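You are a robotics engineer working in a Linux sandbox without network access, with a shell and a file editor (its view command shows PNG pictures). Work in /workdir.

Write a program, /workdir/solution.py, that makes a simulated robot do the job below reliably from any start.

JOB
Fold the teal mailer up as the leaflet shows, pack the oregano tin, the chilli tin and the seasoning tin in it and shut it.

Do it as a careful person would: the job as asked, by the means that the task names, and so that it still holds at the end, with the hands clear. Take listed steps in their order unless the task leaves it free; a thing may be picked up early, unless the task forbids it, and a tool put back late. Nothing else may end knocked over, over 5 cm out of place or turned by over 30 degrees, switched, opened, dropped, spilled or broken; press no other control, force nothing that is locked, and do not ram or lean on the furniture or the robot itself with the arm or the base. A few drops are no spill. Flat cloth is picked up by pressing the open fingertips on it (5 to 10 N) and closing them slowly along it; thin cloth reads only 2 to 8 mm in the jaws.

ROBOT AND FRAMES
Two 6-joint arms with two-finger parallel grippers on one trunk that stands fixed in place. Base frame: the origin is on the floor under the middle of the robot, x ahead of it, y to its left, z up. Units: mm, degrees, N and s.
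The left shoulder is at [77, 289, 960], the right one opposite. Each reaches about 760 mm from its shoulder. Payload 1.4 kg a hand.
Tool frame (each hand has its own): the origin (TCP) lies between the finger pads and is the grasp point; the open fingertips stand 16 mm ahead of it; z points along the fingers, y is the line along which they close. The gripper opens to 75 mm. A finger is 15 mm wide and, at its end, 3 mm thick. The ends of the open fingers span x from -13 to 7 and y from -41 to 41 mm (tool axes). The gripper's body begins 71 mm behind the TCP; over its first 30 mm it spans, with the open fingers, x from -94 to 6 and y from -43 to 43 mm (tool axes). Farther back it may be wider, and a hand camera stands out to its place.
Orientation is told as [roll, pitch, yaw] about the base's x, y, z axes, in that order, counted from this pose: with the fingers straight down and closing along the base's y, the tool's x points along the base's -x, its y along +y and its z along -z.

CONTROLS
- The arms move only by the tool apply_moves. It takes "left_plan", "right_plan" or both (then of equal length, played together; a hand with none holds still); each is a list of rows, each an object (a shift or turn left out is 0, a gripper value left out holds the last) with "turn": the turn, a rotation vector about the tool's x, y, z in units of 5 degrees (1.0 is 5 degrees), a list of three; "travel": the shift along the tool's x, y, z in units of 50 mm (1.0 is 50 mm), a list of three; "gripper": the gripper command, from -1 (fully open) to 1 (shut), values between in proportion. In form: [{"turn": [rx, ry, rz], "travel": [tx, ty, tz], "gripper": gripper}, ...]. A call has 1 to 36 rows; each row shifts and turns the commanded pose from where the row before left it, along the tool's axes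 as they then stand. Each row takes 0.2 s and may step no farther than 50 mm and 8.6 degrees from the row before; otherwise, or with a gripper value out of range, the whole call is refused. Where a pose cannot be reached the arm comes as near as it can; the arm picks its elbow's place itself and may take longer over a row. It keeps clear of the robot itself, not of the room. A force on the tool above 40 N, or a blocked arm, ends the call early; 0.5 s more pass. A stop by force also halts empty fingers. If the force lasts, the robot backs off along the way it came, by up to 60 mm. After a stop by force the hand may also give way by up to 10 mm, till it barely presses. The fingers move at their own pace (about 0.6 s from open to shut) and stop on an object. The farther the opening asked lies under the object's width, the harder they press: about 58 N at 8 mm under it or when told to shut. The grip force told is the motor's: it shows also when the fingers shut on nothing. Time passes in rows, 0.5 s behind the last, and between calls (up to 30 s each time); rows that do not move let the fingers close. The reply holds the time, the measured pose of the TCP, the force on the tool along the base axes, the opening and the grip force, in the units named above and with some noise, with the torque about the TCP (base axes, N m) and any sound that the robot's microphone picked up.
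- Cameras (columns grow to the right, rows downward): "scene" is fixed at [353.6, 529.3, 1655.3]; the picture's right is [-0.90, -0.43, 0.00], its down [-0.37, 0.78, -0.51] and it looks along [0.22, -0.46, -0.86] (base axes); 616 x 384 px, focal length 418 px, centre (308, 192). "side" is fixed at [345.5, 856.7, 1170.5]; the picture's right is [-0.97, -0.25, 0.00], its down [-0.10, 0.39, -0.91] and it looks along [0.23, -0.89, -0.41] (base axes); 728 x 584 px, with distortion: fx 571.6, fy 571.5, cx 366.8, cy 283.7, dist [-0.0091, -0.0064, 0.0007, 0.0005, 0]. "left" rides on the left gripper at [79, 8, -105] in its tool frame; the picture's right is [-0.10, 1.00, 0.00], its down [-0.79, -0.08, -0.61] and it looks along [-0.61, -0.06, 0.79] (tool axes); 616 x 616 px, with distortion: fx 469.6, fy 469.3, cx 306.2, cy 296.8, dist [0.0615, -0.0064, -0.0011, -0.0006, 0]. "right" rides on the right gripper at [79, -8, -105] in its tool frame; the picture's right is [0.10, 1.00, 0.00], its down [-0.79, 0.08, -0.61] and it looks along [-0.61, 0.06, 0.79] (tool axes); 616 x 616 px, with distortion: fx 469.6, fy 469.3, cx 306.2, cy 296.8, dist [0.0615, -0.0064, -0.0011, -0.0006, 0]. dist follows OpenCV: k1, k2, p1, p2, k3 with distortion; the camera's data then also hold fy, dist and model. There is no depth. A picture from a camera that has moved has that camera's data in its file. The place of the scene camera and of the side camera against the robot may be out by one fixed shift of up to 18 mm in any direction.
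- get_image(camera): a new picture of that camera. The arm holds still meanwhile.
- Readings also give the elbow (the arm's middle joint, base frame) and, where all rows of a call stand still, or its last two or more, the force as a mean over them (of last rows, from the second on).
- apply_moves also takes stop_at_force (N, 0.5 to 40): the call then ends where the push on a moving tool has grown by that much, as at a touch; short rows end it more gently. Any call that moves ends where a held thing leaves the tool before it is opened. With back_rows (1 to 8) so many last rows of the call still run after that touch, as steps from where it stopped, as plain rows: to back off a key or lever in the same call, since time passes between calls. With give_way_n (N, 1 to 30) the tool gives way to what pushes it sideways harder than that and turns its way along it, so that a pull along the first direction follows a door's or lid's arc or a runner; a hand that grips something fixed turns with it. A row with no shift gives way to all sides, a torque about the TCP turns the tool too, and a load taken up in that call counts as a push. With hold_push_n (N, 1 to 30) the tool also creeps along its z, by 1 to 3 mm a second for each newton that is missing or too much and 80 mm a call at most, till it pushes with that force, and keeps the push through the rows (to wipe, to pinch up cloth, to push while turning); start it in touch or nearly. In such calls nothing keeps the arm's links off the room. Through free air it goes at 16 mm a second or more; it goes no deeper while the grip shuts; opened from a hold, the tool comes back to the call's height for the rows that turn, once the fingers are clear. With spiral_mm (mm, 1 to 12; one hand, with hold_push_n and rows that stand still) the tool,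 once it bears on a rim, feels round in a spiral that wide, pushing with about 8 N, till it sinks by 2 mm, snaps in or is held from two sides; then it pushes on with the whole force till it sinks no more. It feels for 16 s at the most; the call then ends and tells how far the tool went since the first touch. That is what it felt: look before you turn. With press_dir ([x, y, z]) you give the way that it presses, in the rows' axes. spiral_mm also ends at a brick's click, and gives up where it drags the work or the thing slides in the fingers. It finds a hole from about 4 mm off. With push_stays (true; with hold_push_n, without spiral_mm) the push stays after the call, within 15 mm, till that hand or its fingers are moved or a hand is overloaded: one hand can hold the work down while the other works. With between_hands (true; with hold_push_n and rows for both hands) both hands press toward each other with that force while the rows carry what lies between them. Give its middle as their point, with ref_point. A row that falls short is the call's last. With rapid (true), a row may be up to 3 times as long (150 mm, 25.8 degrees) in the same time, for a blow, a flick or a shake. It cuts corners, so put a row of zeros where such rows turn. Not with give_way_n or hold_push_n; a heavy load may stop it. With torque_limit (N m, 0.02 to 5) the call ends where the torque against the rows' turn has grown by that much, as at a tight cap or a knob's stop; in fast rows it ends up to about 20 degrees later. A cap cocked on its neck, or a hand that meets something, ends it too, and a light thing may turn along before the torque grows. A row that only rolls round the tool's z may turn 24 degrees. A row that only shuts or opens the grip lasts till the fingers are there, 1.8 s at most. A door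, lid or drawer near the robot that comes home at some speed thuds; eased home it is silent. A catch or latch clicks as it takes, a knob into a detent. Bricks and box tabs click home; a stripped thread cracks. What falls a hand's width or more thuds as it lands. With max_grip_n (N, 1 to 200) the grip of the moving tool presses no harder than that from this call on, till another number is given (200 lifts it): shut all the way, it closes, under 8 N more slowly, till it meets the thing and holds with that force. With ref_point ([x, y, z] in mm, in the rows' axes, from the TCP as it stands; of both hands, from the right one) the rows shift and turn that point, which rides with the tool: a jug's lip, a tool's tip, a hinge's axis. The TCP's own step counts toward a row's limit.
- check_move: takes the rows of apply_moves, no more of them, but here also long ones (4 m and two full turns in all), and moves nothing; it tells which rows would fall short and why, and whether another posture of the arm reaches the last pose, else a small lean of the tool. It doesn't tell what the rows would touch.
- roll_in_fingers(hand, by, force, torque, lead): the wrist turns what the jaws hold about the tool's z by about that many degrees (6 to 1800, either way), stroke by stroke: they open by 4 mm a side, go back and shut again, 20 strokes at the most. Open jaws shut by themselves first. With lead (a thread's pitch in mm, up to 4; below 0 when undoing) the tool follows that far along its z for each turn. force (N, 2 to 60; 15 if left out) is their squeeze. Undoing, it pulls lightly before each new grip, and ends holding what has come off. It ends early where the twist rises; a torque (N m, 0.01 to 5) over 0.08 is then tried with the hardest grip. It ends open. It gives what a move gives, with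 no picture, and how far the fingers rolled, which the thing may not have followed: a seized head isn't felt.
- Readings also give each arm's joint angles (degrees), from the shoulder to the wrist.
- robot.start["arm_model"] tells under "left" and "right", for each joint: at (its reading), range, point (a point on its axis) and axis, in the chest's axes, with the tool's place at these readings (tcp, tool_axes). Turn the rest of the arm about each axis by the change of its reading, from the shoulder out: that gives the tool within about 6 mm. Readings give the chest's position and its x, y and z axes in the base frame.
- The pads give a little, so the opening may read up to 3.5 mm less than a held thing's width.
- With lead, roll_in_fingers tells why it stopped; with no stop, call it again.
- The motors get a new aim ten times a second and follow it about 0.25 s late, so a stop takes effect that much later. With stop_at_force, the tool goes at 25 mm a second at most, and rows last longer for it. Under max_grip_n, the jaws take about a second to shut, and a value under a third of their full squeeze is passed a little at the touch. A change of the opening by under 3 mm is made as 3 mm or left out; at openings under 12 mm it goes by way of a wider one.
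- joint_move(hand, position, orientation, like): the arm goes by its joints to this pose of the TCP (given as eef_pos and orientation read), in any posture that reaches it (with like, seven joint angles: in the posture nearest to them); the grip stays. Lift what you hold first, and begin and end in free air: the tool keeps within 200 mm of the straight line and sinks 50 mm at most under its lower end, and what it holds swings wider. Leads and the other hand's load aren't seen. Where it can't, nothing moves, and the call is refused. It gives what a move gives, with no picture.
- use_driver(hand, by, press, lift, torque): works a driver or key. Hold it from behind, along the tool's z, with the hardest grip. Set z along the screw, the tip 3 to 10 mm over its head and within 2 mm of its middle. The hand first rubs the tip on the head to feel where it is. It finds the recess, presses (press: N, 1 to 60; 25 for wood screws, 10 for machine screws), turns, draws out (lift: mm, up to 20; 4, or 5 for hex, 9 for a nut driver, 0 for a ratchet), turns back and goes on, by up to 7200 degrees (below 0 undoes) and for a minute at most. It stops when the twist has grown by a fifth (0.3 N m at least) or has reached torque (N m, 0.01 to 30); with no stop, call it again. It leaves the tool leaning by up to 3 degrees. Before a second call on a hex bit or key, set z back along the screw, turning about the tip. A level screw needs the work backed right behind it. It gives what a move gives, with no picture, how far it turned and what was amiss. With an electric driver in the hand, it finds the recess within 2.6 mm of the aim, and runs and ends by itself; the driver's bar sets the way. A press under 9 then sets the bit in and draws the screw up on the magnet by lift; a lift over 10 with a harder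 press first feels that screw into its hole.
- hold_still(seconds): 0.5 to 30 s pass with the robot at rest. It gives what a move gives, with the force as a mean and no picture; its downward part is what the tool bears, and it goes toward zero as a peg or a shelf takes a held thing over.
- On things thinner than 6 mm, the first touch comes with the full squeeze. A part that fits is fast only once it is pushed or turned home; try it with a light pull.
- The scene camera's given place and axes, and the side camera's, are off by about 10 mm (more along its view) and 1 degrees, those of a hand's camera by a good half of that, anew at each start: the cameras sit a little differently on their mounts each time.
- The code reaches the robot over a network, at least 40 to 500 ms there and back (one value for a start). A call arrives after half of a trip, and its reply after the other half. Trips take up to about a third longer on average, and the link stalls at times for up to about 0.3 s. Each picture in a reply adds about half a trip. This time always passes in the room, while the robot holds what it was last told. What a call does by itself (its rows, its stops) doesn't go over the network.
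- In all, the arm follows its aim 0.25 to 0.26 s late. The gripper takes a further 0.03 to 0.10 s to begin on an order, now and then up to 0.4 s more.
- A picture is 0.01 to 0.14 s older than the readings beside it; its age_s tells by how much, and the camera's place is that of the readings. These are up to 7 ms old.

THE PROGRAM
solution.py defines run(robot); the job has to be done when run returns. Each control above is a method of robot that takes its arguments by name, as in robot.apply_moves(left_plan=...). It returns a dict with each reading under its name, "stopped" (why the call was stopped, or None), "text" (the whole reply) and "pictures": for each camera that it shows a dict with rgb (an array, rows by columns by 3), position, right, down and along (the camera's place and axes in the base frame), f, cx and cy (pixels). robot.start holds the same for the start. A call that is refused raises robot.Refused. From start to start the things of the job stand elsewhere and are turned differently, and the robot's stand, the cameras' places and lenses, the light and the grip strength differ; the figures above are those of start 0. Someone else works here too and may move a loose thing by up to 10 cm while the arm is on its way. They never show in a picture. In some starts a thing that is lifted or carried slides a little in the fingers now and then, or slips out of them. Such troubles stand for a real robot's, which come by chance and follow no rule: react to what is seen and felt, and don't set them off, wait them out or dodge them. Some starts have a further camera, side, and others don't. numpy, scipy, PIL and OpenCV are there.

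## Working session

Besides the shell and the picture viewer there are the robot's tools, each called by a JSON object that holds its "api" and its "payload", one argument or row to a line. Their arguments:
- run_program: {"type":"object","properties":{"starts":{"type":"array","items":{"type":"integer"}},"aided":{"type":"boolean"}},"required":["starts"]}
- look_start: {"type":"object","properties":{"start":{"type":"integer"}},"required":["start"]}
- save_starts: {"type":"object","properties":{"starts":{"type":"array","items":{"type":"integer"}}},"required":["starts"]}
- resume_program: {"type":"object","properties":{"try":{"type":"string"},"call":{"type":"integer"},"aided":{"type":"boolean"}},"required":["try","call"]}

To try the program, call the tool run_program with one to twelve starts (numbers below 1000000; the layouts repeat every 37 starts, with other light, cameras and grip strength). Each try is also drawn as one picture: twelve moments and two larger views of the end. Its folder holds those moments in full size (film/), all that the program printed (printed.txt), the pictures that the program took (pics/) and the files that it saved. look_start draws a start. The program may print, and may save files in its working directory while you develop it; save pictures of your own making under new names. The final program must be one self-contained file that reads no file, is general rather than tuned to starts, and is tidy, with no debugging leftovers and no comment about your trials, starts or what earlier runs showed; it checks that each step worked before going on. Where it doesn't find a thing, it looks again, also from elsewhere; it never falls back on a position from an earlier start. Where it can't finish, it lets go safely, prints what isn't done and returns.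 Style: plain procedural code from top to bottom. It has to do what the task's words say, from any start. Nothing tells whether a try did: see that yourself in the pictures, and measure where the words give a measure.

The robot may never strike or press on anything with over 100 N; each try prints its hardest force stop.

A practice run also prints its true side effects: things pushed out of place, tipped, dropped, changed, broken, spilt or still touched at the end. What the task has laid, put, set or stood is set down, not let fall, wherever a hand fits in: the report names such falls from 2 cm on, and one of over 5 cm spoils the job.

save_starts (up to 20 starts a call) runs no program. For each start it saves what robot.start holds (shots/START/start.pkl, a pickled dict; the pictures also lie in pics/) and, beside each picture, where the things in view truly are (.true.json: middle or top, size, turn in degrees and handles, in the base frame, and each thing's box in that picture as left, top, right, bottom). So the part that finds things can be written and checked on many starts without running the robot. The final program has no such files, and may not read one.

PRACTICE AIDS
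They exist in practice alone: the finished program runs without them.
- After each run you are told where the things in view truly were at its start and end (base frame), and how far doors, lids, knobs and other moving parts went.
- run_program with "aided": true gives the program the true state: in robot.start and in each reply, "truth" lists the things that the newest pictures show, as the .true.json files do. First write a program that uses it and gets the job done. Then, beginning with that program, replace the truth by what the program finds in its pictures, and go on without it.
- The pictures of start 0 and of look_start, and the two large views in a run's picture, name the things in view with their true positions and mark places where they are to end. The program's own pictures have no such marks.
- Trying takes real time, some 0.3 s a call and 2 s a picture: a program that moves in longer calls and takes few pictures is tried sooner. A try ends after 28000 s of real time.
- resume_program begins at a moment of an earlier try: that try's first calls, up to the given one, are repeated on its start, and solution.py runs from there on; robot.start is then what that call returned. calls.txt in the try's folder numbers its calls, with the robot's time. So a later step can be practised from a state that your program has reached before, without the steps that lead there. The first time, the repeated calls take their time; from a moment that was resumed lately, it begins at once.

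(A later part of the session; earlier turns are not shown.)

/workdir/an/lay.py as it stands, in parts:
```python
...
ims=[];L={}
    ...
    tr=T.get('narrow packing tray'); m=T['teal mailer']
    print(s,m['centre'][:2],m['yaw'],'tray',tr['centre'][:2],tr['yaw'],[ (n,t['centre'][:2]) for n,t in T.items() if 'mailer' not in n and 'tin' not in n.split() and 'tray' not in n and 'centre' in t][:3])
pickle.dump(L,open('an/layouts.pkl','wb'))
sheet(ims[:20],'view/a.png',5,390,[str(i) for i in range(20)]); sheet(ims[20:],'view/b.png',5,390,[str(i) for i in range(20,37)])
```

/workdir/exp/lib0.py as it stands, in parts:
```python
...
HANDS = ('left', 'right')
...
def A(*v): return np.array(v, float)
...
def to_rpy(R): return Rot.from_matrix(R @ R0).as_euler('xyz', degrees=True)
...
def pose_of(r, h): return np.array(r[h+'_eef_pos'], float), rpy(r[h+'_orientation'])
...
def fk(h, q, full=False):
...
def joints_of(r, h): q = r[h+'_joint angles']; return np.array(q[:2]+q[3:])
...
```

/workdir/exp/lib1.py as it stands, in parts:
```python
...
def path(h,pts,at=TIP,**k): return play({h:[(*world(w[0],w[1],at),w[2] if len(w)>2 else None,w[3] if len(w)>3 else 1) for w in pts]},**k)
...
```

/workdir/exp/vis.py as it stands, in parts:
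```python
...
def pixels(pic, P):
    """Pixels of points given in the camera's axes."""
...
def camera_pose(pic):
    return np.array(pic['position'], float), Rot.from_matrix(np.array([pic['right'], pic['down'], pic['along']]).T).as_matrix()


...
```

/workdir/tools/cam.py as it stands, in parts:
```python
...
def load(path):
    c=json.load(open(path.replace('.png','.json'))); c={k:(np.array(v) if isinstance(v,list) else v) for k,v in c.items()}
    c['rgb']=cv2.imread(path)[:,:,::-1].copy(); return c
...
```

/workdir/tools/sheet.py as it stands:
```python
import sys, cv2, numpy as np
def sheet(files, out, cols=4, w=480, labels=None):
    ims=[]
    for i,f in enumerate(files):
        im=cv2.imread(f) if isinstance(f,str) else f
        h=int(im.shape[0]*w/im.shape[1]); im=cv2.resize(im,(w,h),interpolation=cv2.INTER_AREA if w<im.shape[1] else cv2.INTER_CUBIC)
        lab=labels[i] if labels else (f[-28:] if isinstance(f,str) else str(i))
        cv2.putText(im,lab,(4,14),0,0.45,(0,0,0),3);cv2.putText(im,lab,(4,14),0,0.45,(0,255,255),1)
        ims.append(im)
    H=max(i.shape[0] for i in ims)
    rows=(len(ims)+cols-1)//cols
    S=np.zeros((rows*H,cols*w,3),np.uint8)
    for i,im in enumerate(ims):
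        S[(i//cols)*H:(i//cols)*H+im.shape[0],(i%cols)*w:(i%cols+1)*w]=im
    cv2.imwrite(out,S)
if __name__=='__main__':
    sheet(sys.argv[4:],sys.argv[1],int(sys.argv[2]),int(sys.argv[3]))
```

View /workdir/view/a.png

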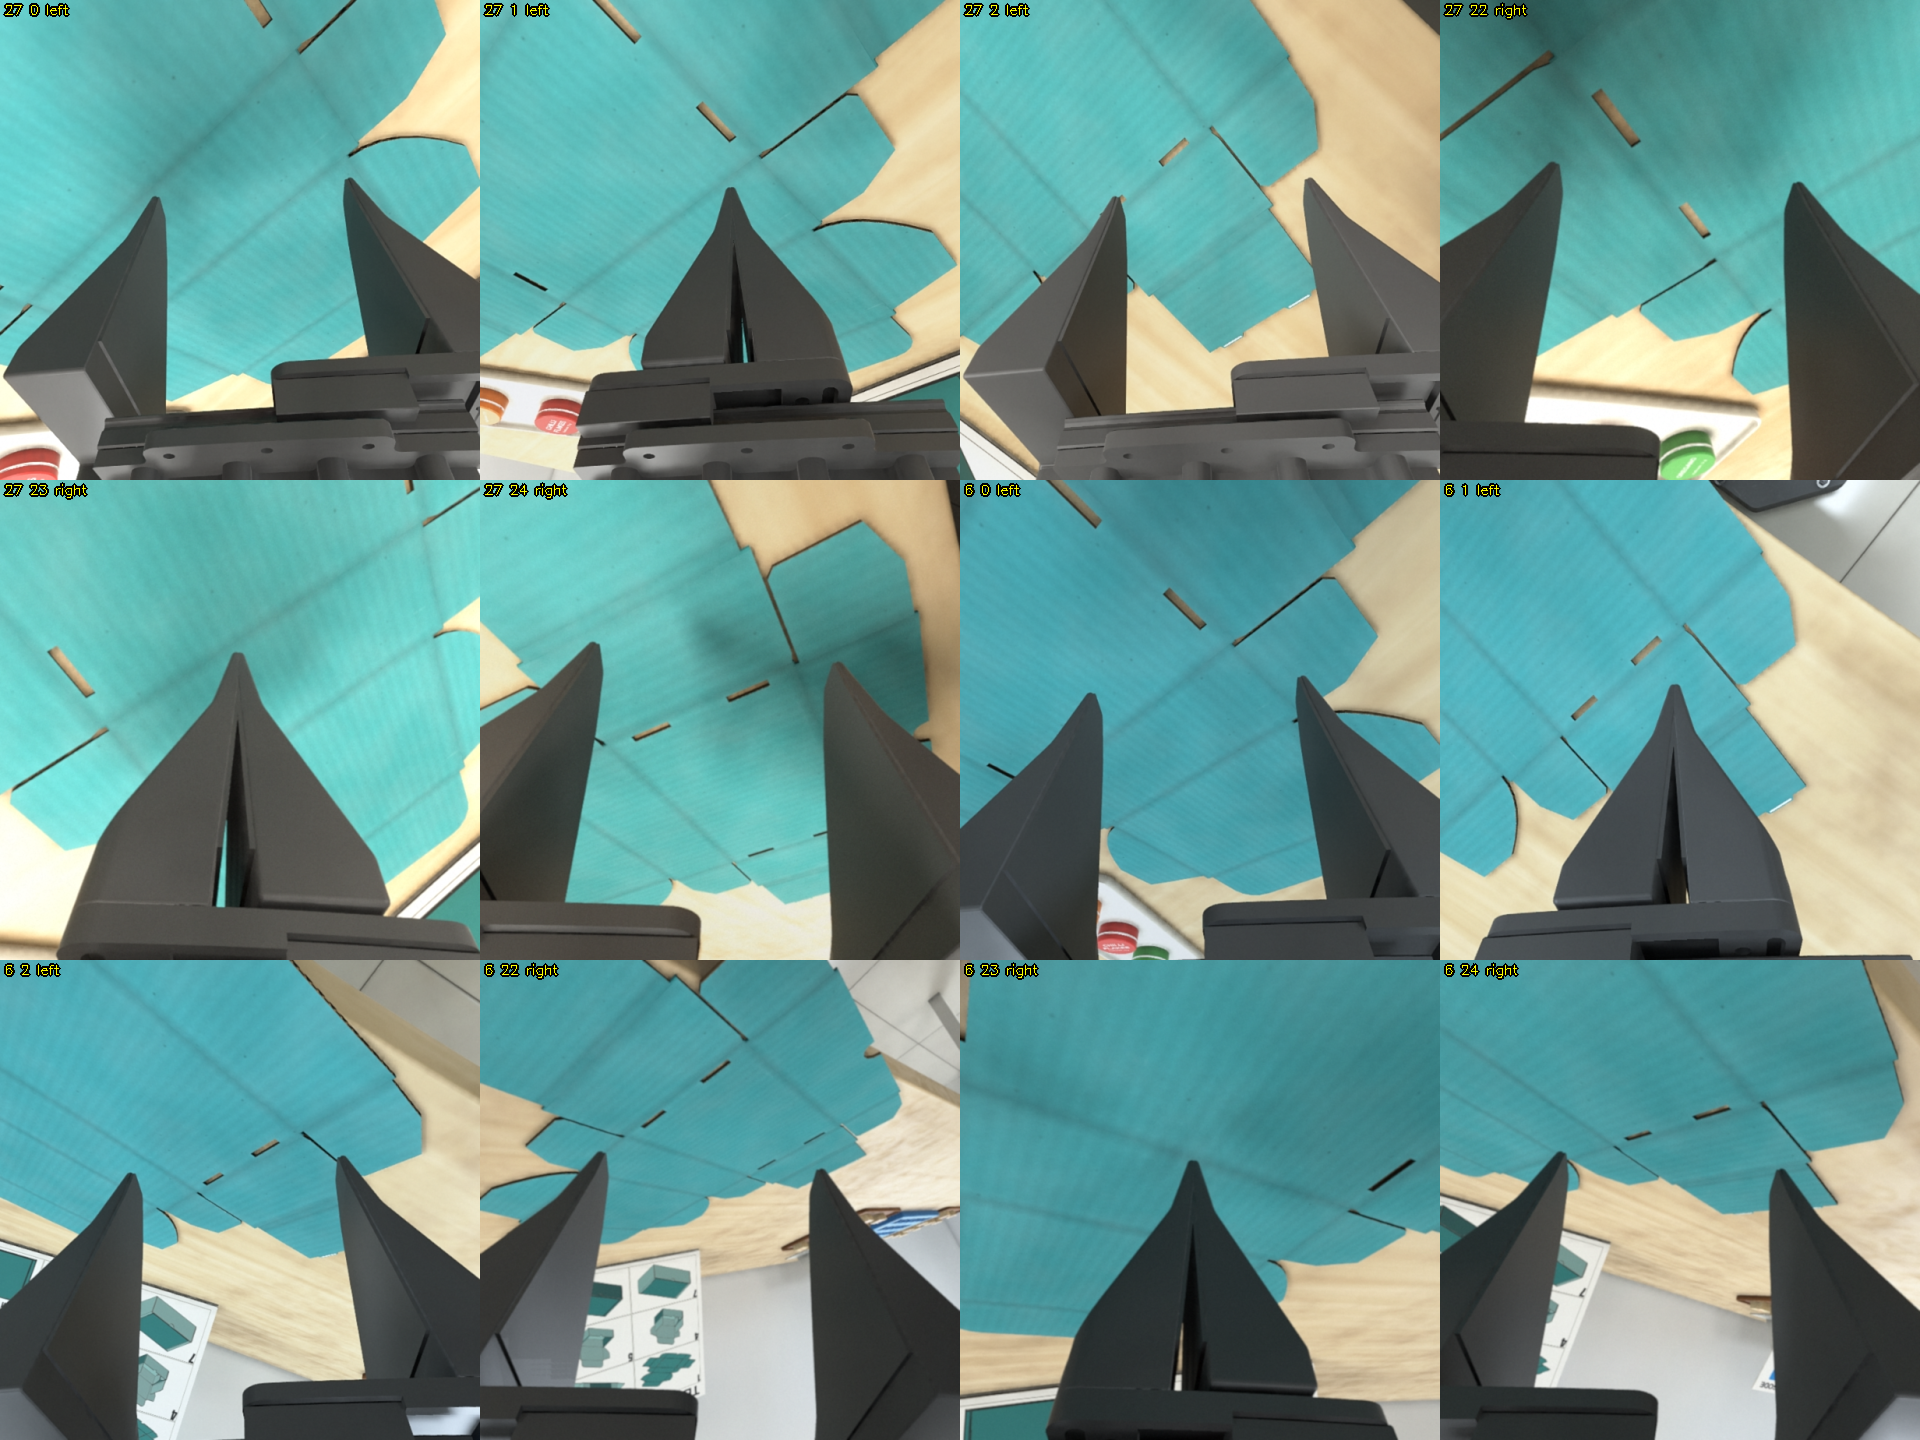

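View /workdir/view/b.png

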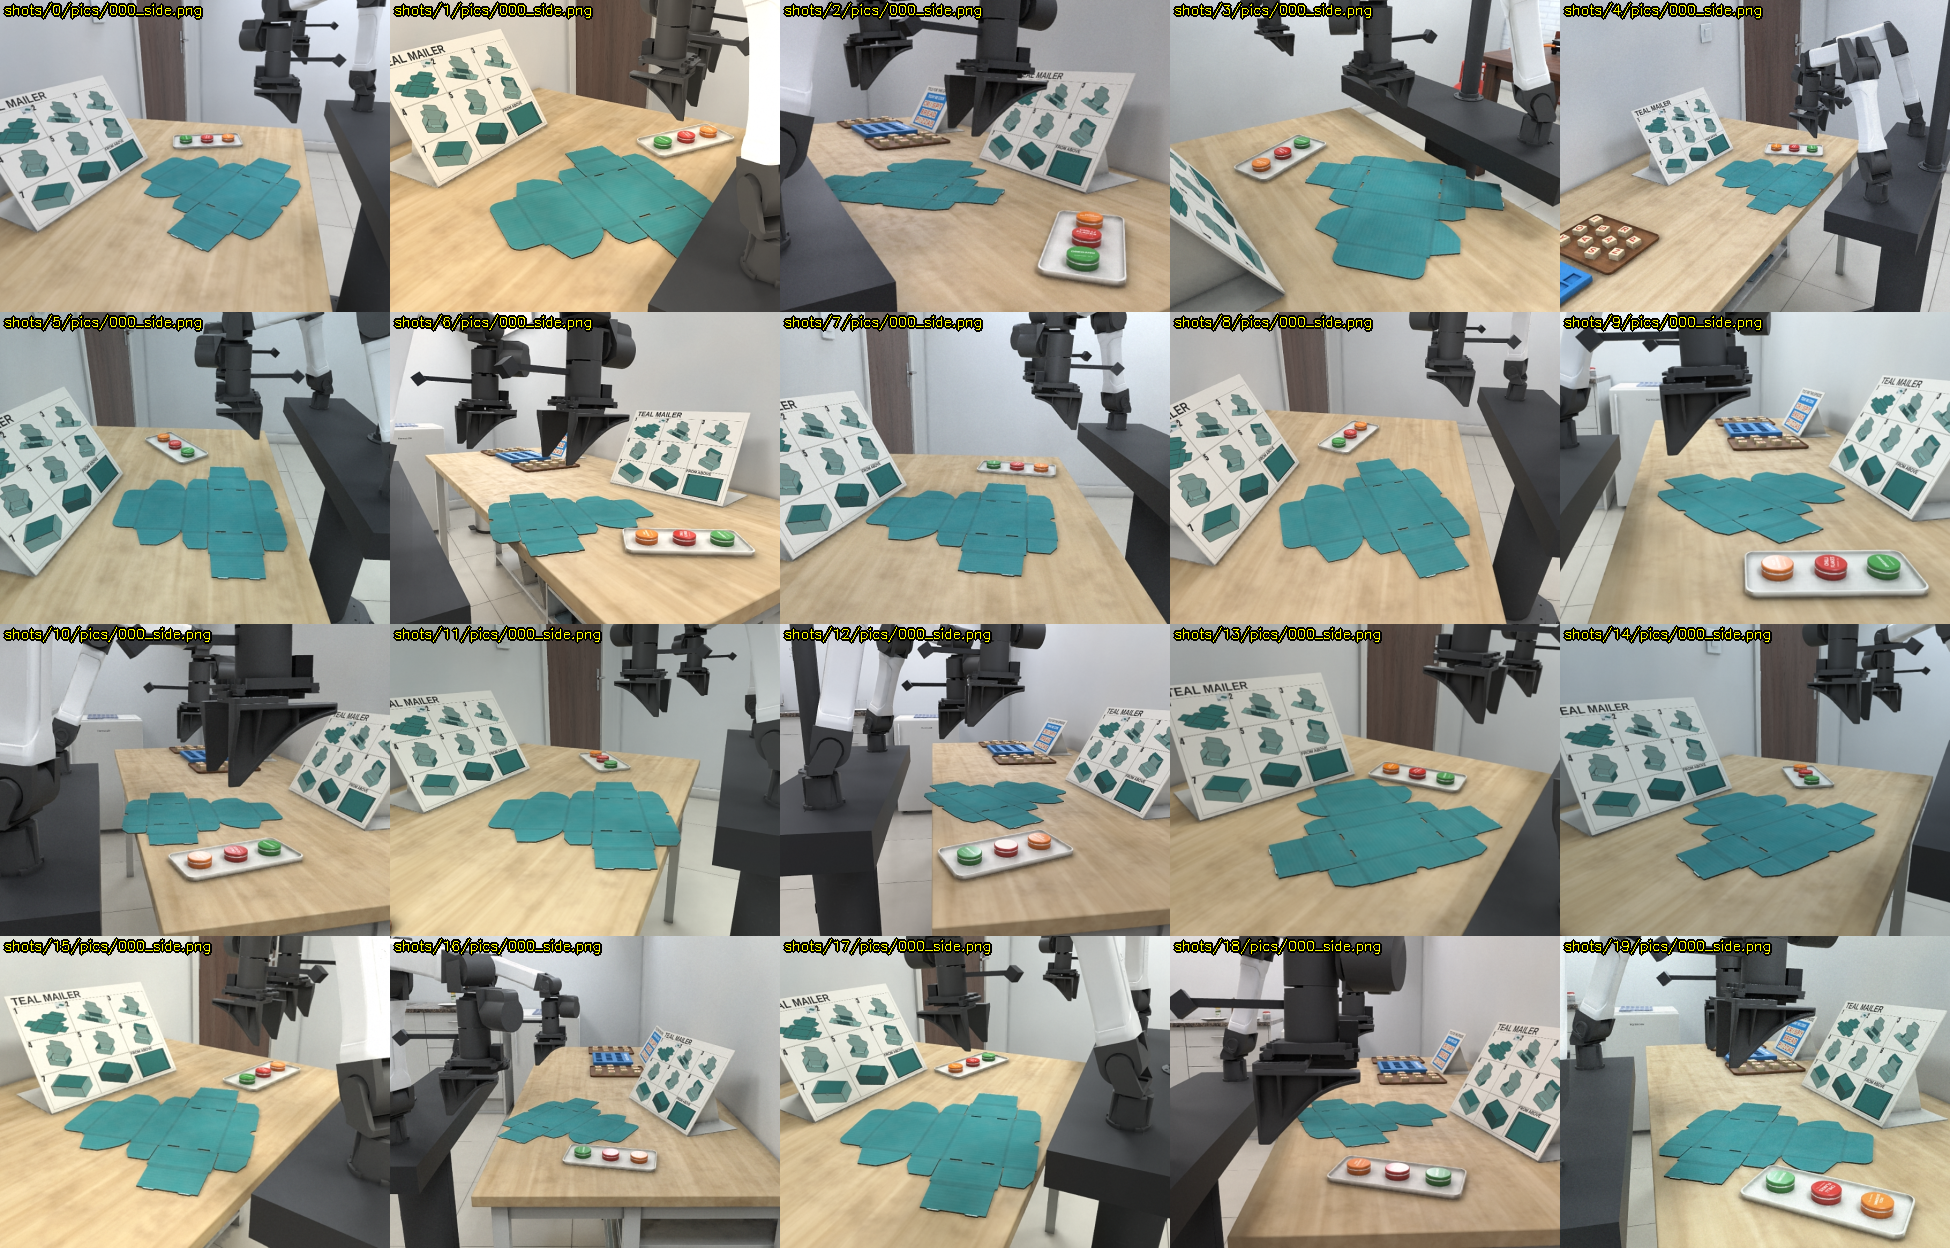

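```bash
cd /workdir; python3 - <<'E'
s=open('an/lay.py').read()
s=s.replace("    print(s,m['centre'][:2],m['yaw'],'tray',tr['centre'][:2],tr['yaw'],","    print(s,m['centre'][:2],m['yaw'],'tins',[np.int32(T[n+' tin']['centre'][:2]).tolist() for n in ('oregano','chilli','seasoning') if n+' tin' in T],")
s=s.replace("sheet(ims[:20],'view/a.png',5,390,[str(i) for i in range(20)]); sheet(ims[20:],'view/b.png',5,390,[str(i) for i in range(20,37)])","sheet(ims,'view/a.png',6,330,[str(i) for i in range(37)])")
open('an/lay.py','w').write(s)
E
python3 an/lay.py | cut -c1-110 | head -3
```

```text
0 [430.0, 158.0] -112.0 tins [[667, -155], [592, -178], [518, -201]] []
1 [365.0, 45.0] -31.0 tins [[398, -200], [358, -267], [318, -334]] []
2 [377.0, 174.0] -46.0 tins [[476, -320], [533, -267], [590, -213]] []
```

View /workdir/view/a.png

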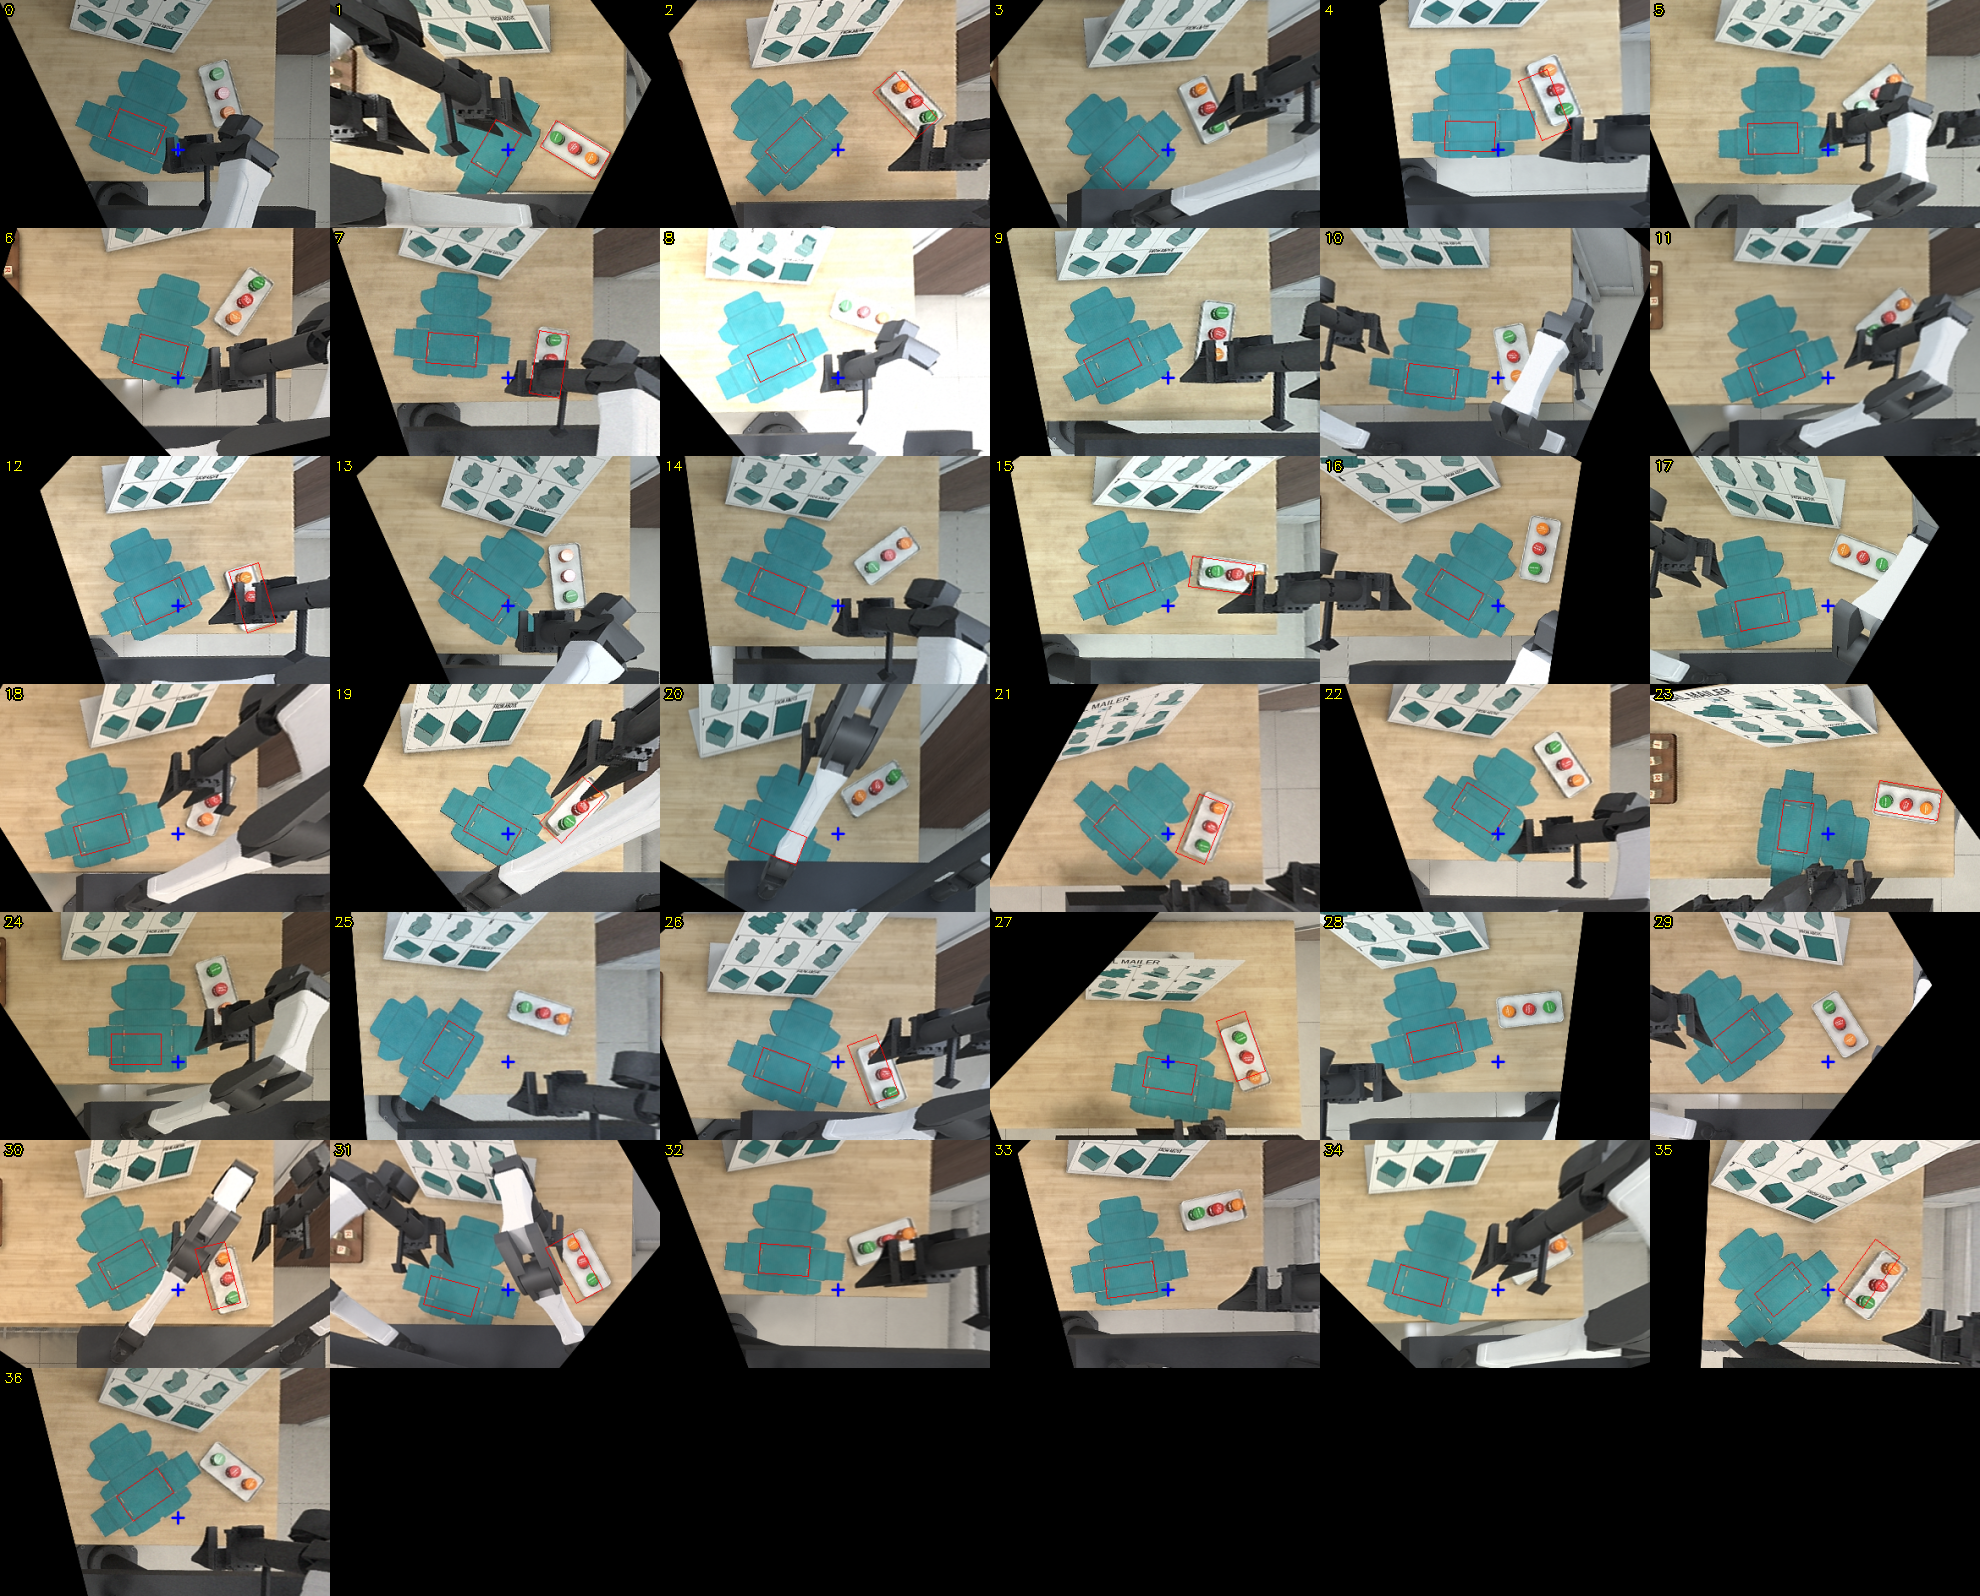

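```bash
cd /workdir; grep -o 'M\[[^]]*\] y[-0-9]*' runs/009_start4/log.txt | uniq -c; grep -n 'R\[' runs/009_start4/log.txt | cut -c1-140 | sed -n 2,9p; cat > an/a3.py <<'E'
import sys; sys.path.insert(0,'tools')
exec(open('exp/lib0.py').read()); exec(open('exp/vis.py').read())
from sheet import sheet
CAL={(27,'left'):[5.48,-6.95,-9.64,-0.25,-0.48,-0.43],(27,'right'):[-17.13,5.34,12.87,0.22,0.05,0.66],(6,'left'):[1.45,0.19,4.4,0,.31,-.6],(6,'right'):[-4.76,1.12,8.26,-.25,.83,-1.29],(4,'left'):[-2.73,-2.14,2.37,.25,-.19,.14]}
ims=[]
for (s,h),x in CAL.items():
    d=[k for k in pickle.load(open(f'runs/009_start{s}/data.pkl','rb')) if k[0]==h]; x=A(*x)
    for k,ys in ((0,(-1,)),(1,(0,)),(0,(1,))):
        hh,r,pic,_,_=d[k]; e,ax=camera_pose(pic); p,R=pose_of(r,h)
        ec=R.T@(e-p)+x[:3]; ac=Rot.from_rotvec(np.radians(x[3:])).as_matrix()@R.T@ax
        w=r[h+'_width']/2; y=ys[0]
        pts=np.array([[xx,y*w+dy,zz] for xx,zz in((6,16),(-5,16),(6,6)) for dy in ((0,y*2) if y else (-2,2))])
        uv=pixels(pic,(pts-ec)@ac); c=np.int32(uv[:4].mean(0))
        im=cv2.resize(pic['rgb'][c[1]-30:c[1]+30,c[0]-30:c[0]+30,::-1],None,fx=5,fy=5,interpolation=cv2.INTER_CUBIC)
        for i,u in enumerate(uv): cv2.circle(im,tuple(np.int32((u-c+30.5)*5)),3,[(0,0,255),(0,255,255),(255,0,255)][i//2],-1)
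        ims.append(im)
sheet(ims,'view/a.png',6,260,[str(k) for k in CAL for _ in range(3)])
E
python3 an/a3.py
```

```text
     50 M[411. 109. 741.] y-91
      1 M[415. 123. 741.] y-92
     39 M[415. 124. 741.] y-92
47:#47 t82  m34 R[162.2 -28.2  57.7] e[1.3 1.5 1.7] F[ 6.6 -8.2  0.2] w75 | M[411. 109. 741.] y-91 t0  
49:#49 t84  m41 R[72.7 29.3 81.7] e[0.1 0.6 2. ] F[-8.3  6.  -0.4] w0 | M[411. 109. 741.] y-91 t0  
51:#51 t90  m55 R[ 6.   2.8 37.4] e[-3.2 12.  10.6] F[-1.6  3.3  1. ] w75 | M[415. 123. 741.] y-92 t0  
53:#53 t93  m28 R[102.7 -21.1  48.8] e[-1.8  0.3  1.8] F[-3.6  3.6 -0.4] w0 | M[415. 124. 741.] y-92 t0  
55:#55 t96  m54 R[169.9 -57.8 112. ] e[ 0.2 -0.3 -2.2] F[-4.8  5.8 -1.2] w75 | M[415. 124. 741.] y-92 t0  
57:#57 t100  m61 R[-56.5 -65.9  85.4] e[ 0.3 -0.4  1.4] F[11.4 -4.1  0.3] w0 | M[415. 124. 741.] y-92 t0  
59:#59 t103  m65 R[134.5  36.2  85.2] e[ 0.6 -0.3 -3. ] F[-5.4  4.9 -0.7] w75 | M[415. 124. 741.] y-92 t0  
61:#61 t109  m25 R[-77.7 -73.3  47.5] e[0.3 1.7 2.4] F[ 8.3 -4.1 -0.2] w0 | M[415. 124. 741.] y-92 t0  
```

View /workdir/view/a.png

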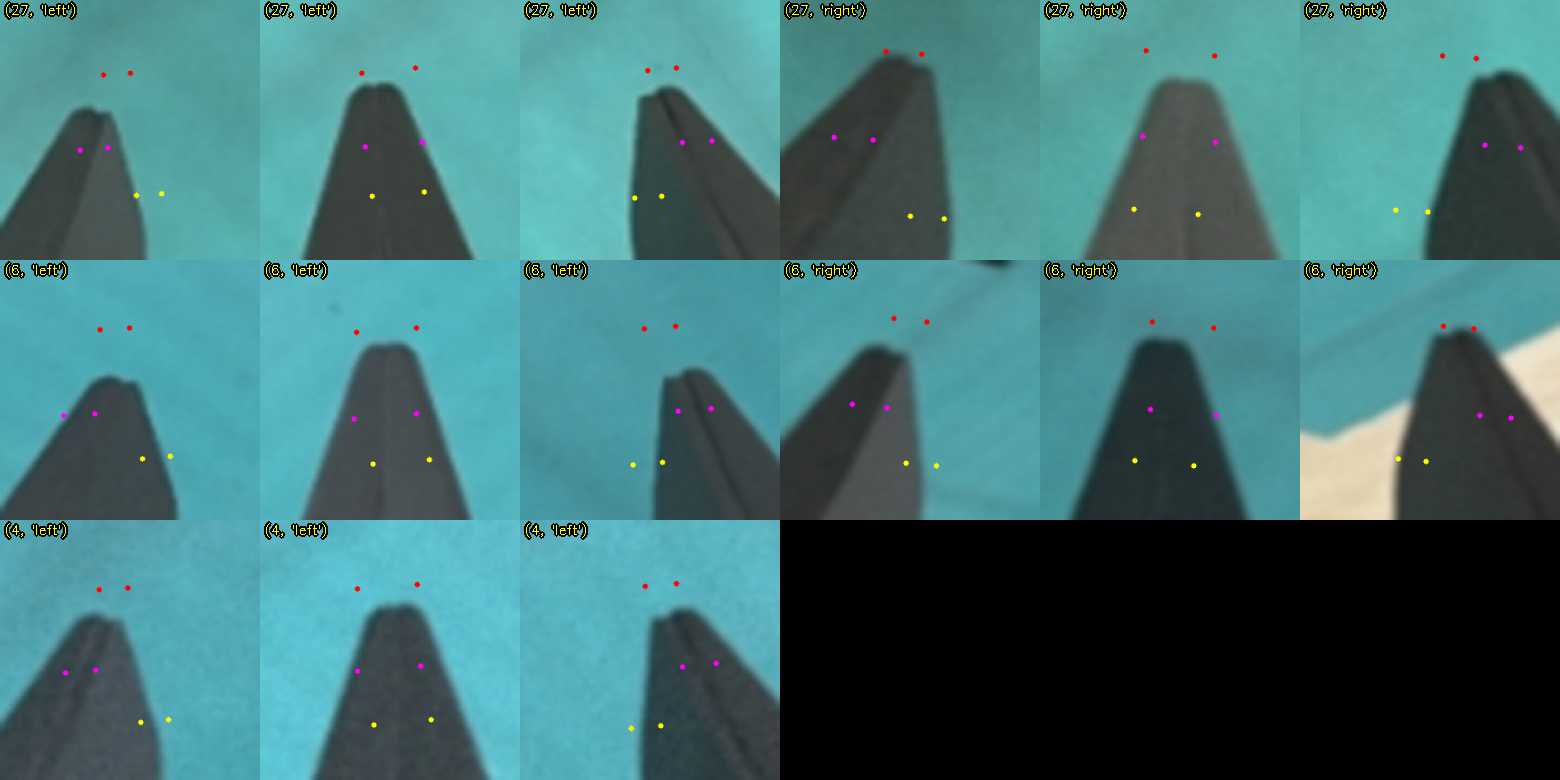

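```bash
cd /workdir; sed -n 51p runs/009_start4/log.txt; cat runs/009_start4/printed.txt | tail -12 | cut -c1-400; sed -n 49,53p runs/009_start4/calls.txt | cut -c1-300; ls runs/009_start4; python3 - <<'E'
import pickle
d=pickle.load(open('runs/009_start4/data.pkl','rb'))
print(d[24][1]['text'][:1500])
E
```

```text
#51 t90  m55 R[ 6.   2.8 37.4] e[-3.2 12.  10.6] F[-1.6  3.3  1. ] w75 | M[415. 123. 741.] y-92 t0  
49 84.5 s apply_moves
50 84.8 s get_image
51 89.9 s apply_moves
52 90.2 s get_image
53 92.9 s apply_moves
calls.txt
data.pkl
film
film.png
log.txt
pics
printed.txt
solution.py
time: 89.9
left_eef_pos: [280.4, 380.1, 927.4]
left_orientation: [0.3, 0.1, -0.3]
left_force: [-0.1, -1.0, -2.5]
left_wrist_torque: [0.06, -0.06, 0.01]
left_width: 75.2
left_grasp_force: 0.2
left_joint angles: [-16.6, 2.2, 0.0, 114.4, 63.4, 90.3, -16.9]
left_elbow: [88.9, 309.1, 1224.0]
right_eef_pos: [406.8, 93.9, 788.6]
right_orientation: [43.9, -15.9, -23.6]
right_force: [3.3, 1.6, 1.0]
right_wrist_torque: [-0.22, 0.12, 0.04]
right_width: 74.8
right_grasp_force: 0.0
right_joint angles: [42.6, 42.5, 0.0, 109.2, -17.5, 84.3, 62.2]
right_elbow: [206.0, -166.0, 1155.1]
right joints allow a turn about the tool's z of: [50.0, -180.0]
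chest position: [-0.1, -0.0, 959.9]
chest axes: [[1.0, 0.0, 0.0001], [0.0, 1.0, 0.0], [-0.0001, 0.0, 1.0]]
```

```bash
cd /workdir; python3 - <<'E'
exec(open('exp/lib0.py').read())
w=0;names=set()
for s in range(37):
    r=pickle.load(open(f'shots/{s}/start.pkl','rb'))
    for h in HANDS:
        p,R=pose_of(r,h); p1,R1=fk(h,joints_of(r,h)); w=max(w,np.linalg.norm(p-p1))
    if s%6==0: print(s,r['chest position'],pose_of(r,'left')[0],to_rpy(pose_of(r,'left')[1]),pose_of(r,'right')[0],to_rpy(pose_of(r,'right')[1]))
print(w); print(r['arm_model']['left']); print({k:(v if k!='rgb' else 0) for k,v in r['pictures']['left'].items()})
E
grep -h "reach\|stopped" runs/*/log.txt | sed 's/.*| //' | cut -c25-300 | sort | uniq | head -8
```

```text
0 [0.1, -0.1, 960.0] [316.7 104.5 954.1] [-0.5 -0.2 -0.2] [ 258.  -466.9 1009.8] [-1.4 -0.1 -0.1]
6 [0.0, 0.0, 960.0] [270.2  43.6 952.5] [-0.5 -0.3 -0.1] [ 351.4 -229.   952.2] [ 0.4 -0.3 -0.1]
12 [0.1, -0.0, 960.1] [272.7  31.2 953.2] [-0.1 -0.6 -0.1] [ 326.7 -222.7 1004.2] [ 0.5 -0.3 -0.1]
18 [-0.1, -0.0, 959.9] [338.5 208.5 952.3] [ 0.1 -0.9  0. ] [ 292.7 -415.6  949.7] [-0.9  0.8 -0. ]
24 [-0.1, -0.0, 960.0] [311.4 118.6 986. ] [-0.6  0.  -0.1] [ 273.6 -450.3 1007. ] [-0.9 -0.5 -0.2]
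30 [0.1, 0.1, 960.1] [302.  139.7 953.5] [1.  0.7 0. ] [ 311.3 -124.1  985.4] [-0.1 -0.4  0.2]
36 [-0.0, 0.1, 960.1] [ 251.8  110.  1020.4] [ 0.  -0.4  0. ] [ 249.4 -478.4  975.2] [-0.7 -0.1 -0.1]
0.7391481289469052
{'at': [39.0, 7.03, 0.0, 87.88, 84.79, 90.24, 39.0], 'range': [[-148.0, 173.0], [-88.0, 118.0], [0.0, 0.0], [2.0, 175.0], [-88.0, 88.0], [2.0, 178.0], [-118.0, 118.0]], 'point': [[60.0, 300.0, -40.9], [75.5, 287.4, 0.0], [75.5, 287.4, 0.0], [100.6, 267.1, 262.0], [294.3, 110.2, 300.8], [325.3, 85.1, 227.0], [294.9, 110.0, 191.5]], 'axis': [[0.0, 0.0, -1.0], [0.6293, 0.7771, 0.0], [0.0, 0.0, 0.0], [0.6293, 0.7771, 0.0], [0.6293, 0.7771, 0.0], [0.7771, -0.6293, 0.0052], [-0.0067, 0.0001, 1.0]], 'slides': [False, False, False, False, False, False, False], 'tcp': [251.8, 110.0, 60.2], 'tool_axes': [[-1.0, 0.0, -0.0067], [0.0, 1.0, -0.0001], [0.0067, -0.0001, -1.0]]}
{'position': array([ 171.9,  117.5, 1123.1]), 'right': array([ 0.1,  1. , -0. ]), 'down': array([ 0.8, -0.1,  0.6]), 'along': array([ 0.6, -0.1, -0.8]), 'f': 469.6, 'cx': 306.2, 'cy': 296.8, 'fy': 469.3, 'dist': array([ 0.1, -0. , -0. , -0. ,  0. ]), 'model': 'radial', 'age_s': 0.026, 'rgb': 0}
 [0. 0. 0.] m47 err [-0.1  0.8 31. ] [ 0.   0.2 -0.3] dq [-0.1 -3.8 -0.9  4.9 -0.1 -0.4] F [-0.5, -0.2, 0.7] stopped in row 3 (left hand): the force on the tool changed by as much as was asked; the commanded pose now lies on the row's line, as far along as the tool got []
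and): the force on the tool changed by as much as was asked; the commanded pose now lies on the row's line, as far along as the tool got
t0  left hand out of reach, approached as far as the arm can: row 2 (row 2: the arm would meet the robot's body; short by 6.0 mm and 6.0 degrees)
t0  right hand out of reach, approached as far as the arm can: row 10 (row 10: the arm would meet the robot's body; short by 11.0 mm and 6.0 degrees)
t0  right hand out of reach, approached as far as the arm can: row 23 (row 23: the arm would meet the robot's body; short by 2.0 mm and 4.0 degrees)
t0  right hand out of reach, approached as far as the arm can: row 5 (row 5: the arm would meet the robot's body; short by 14.0 mm and 3.0 degrees)
```

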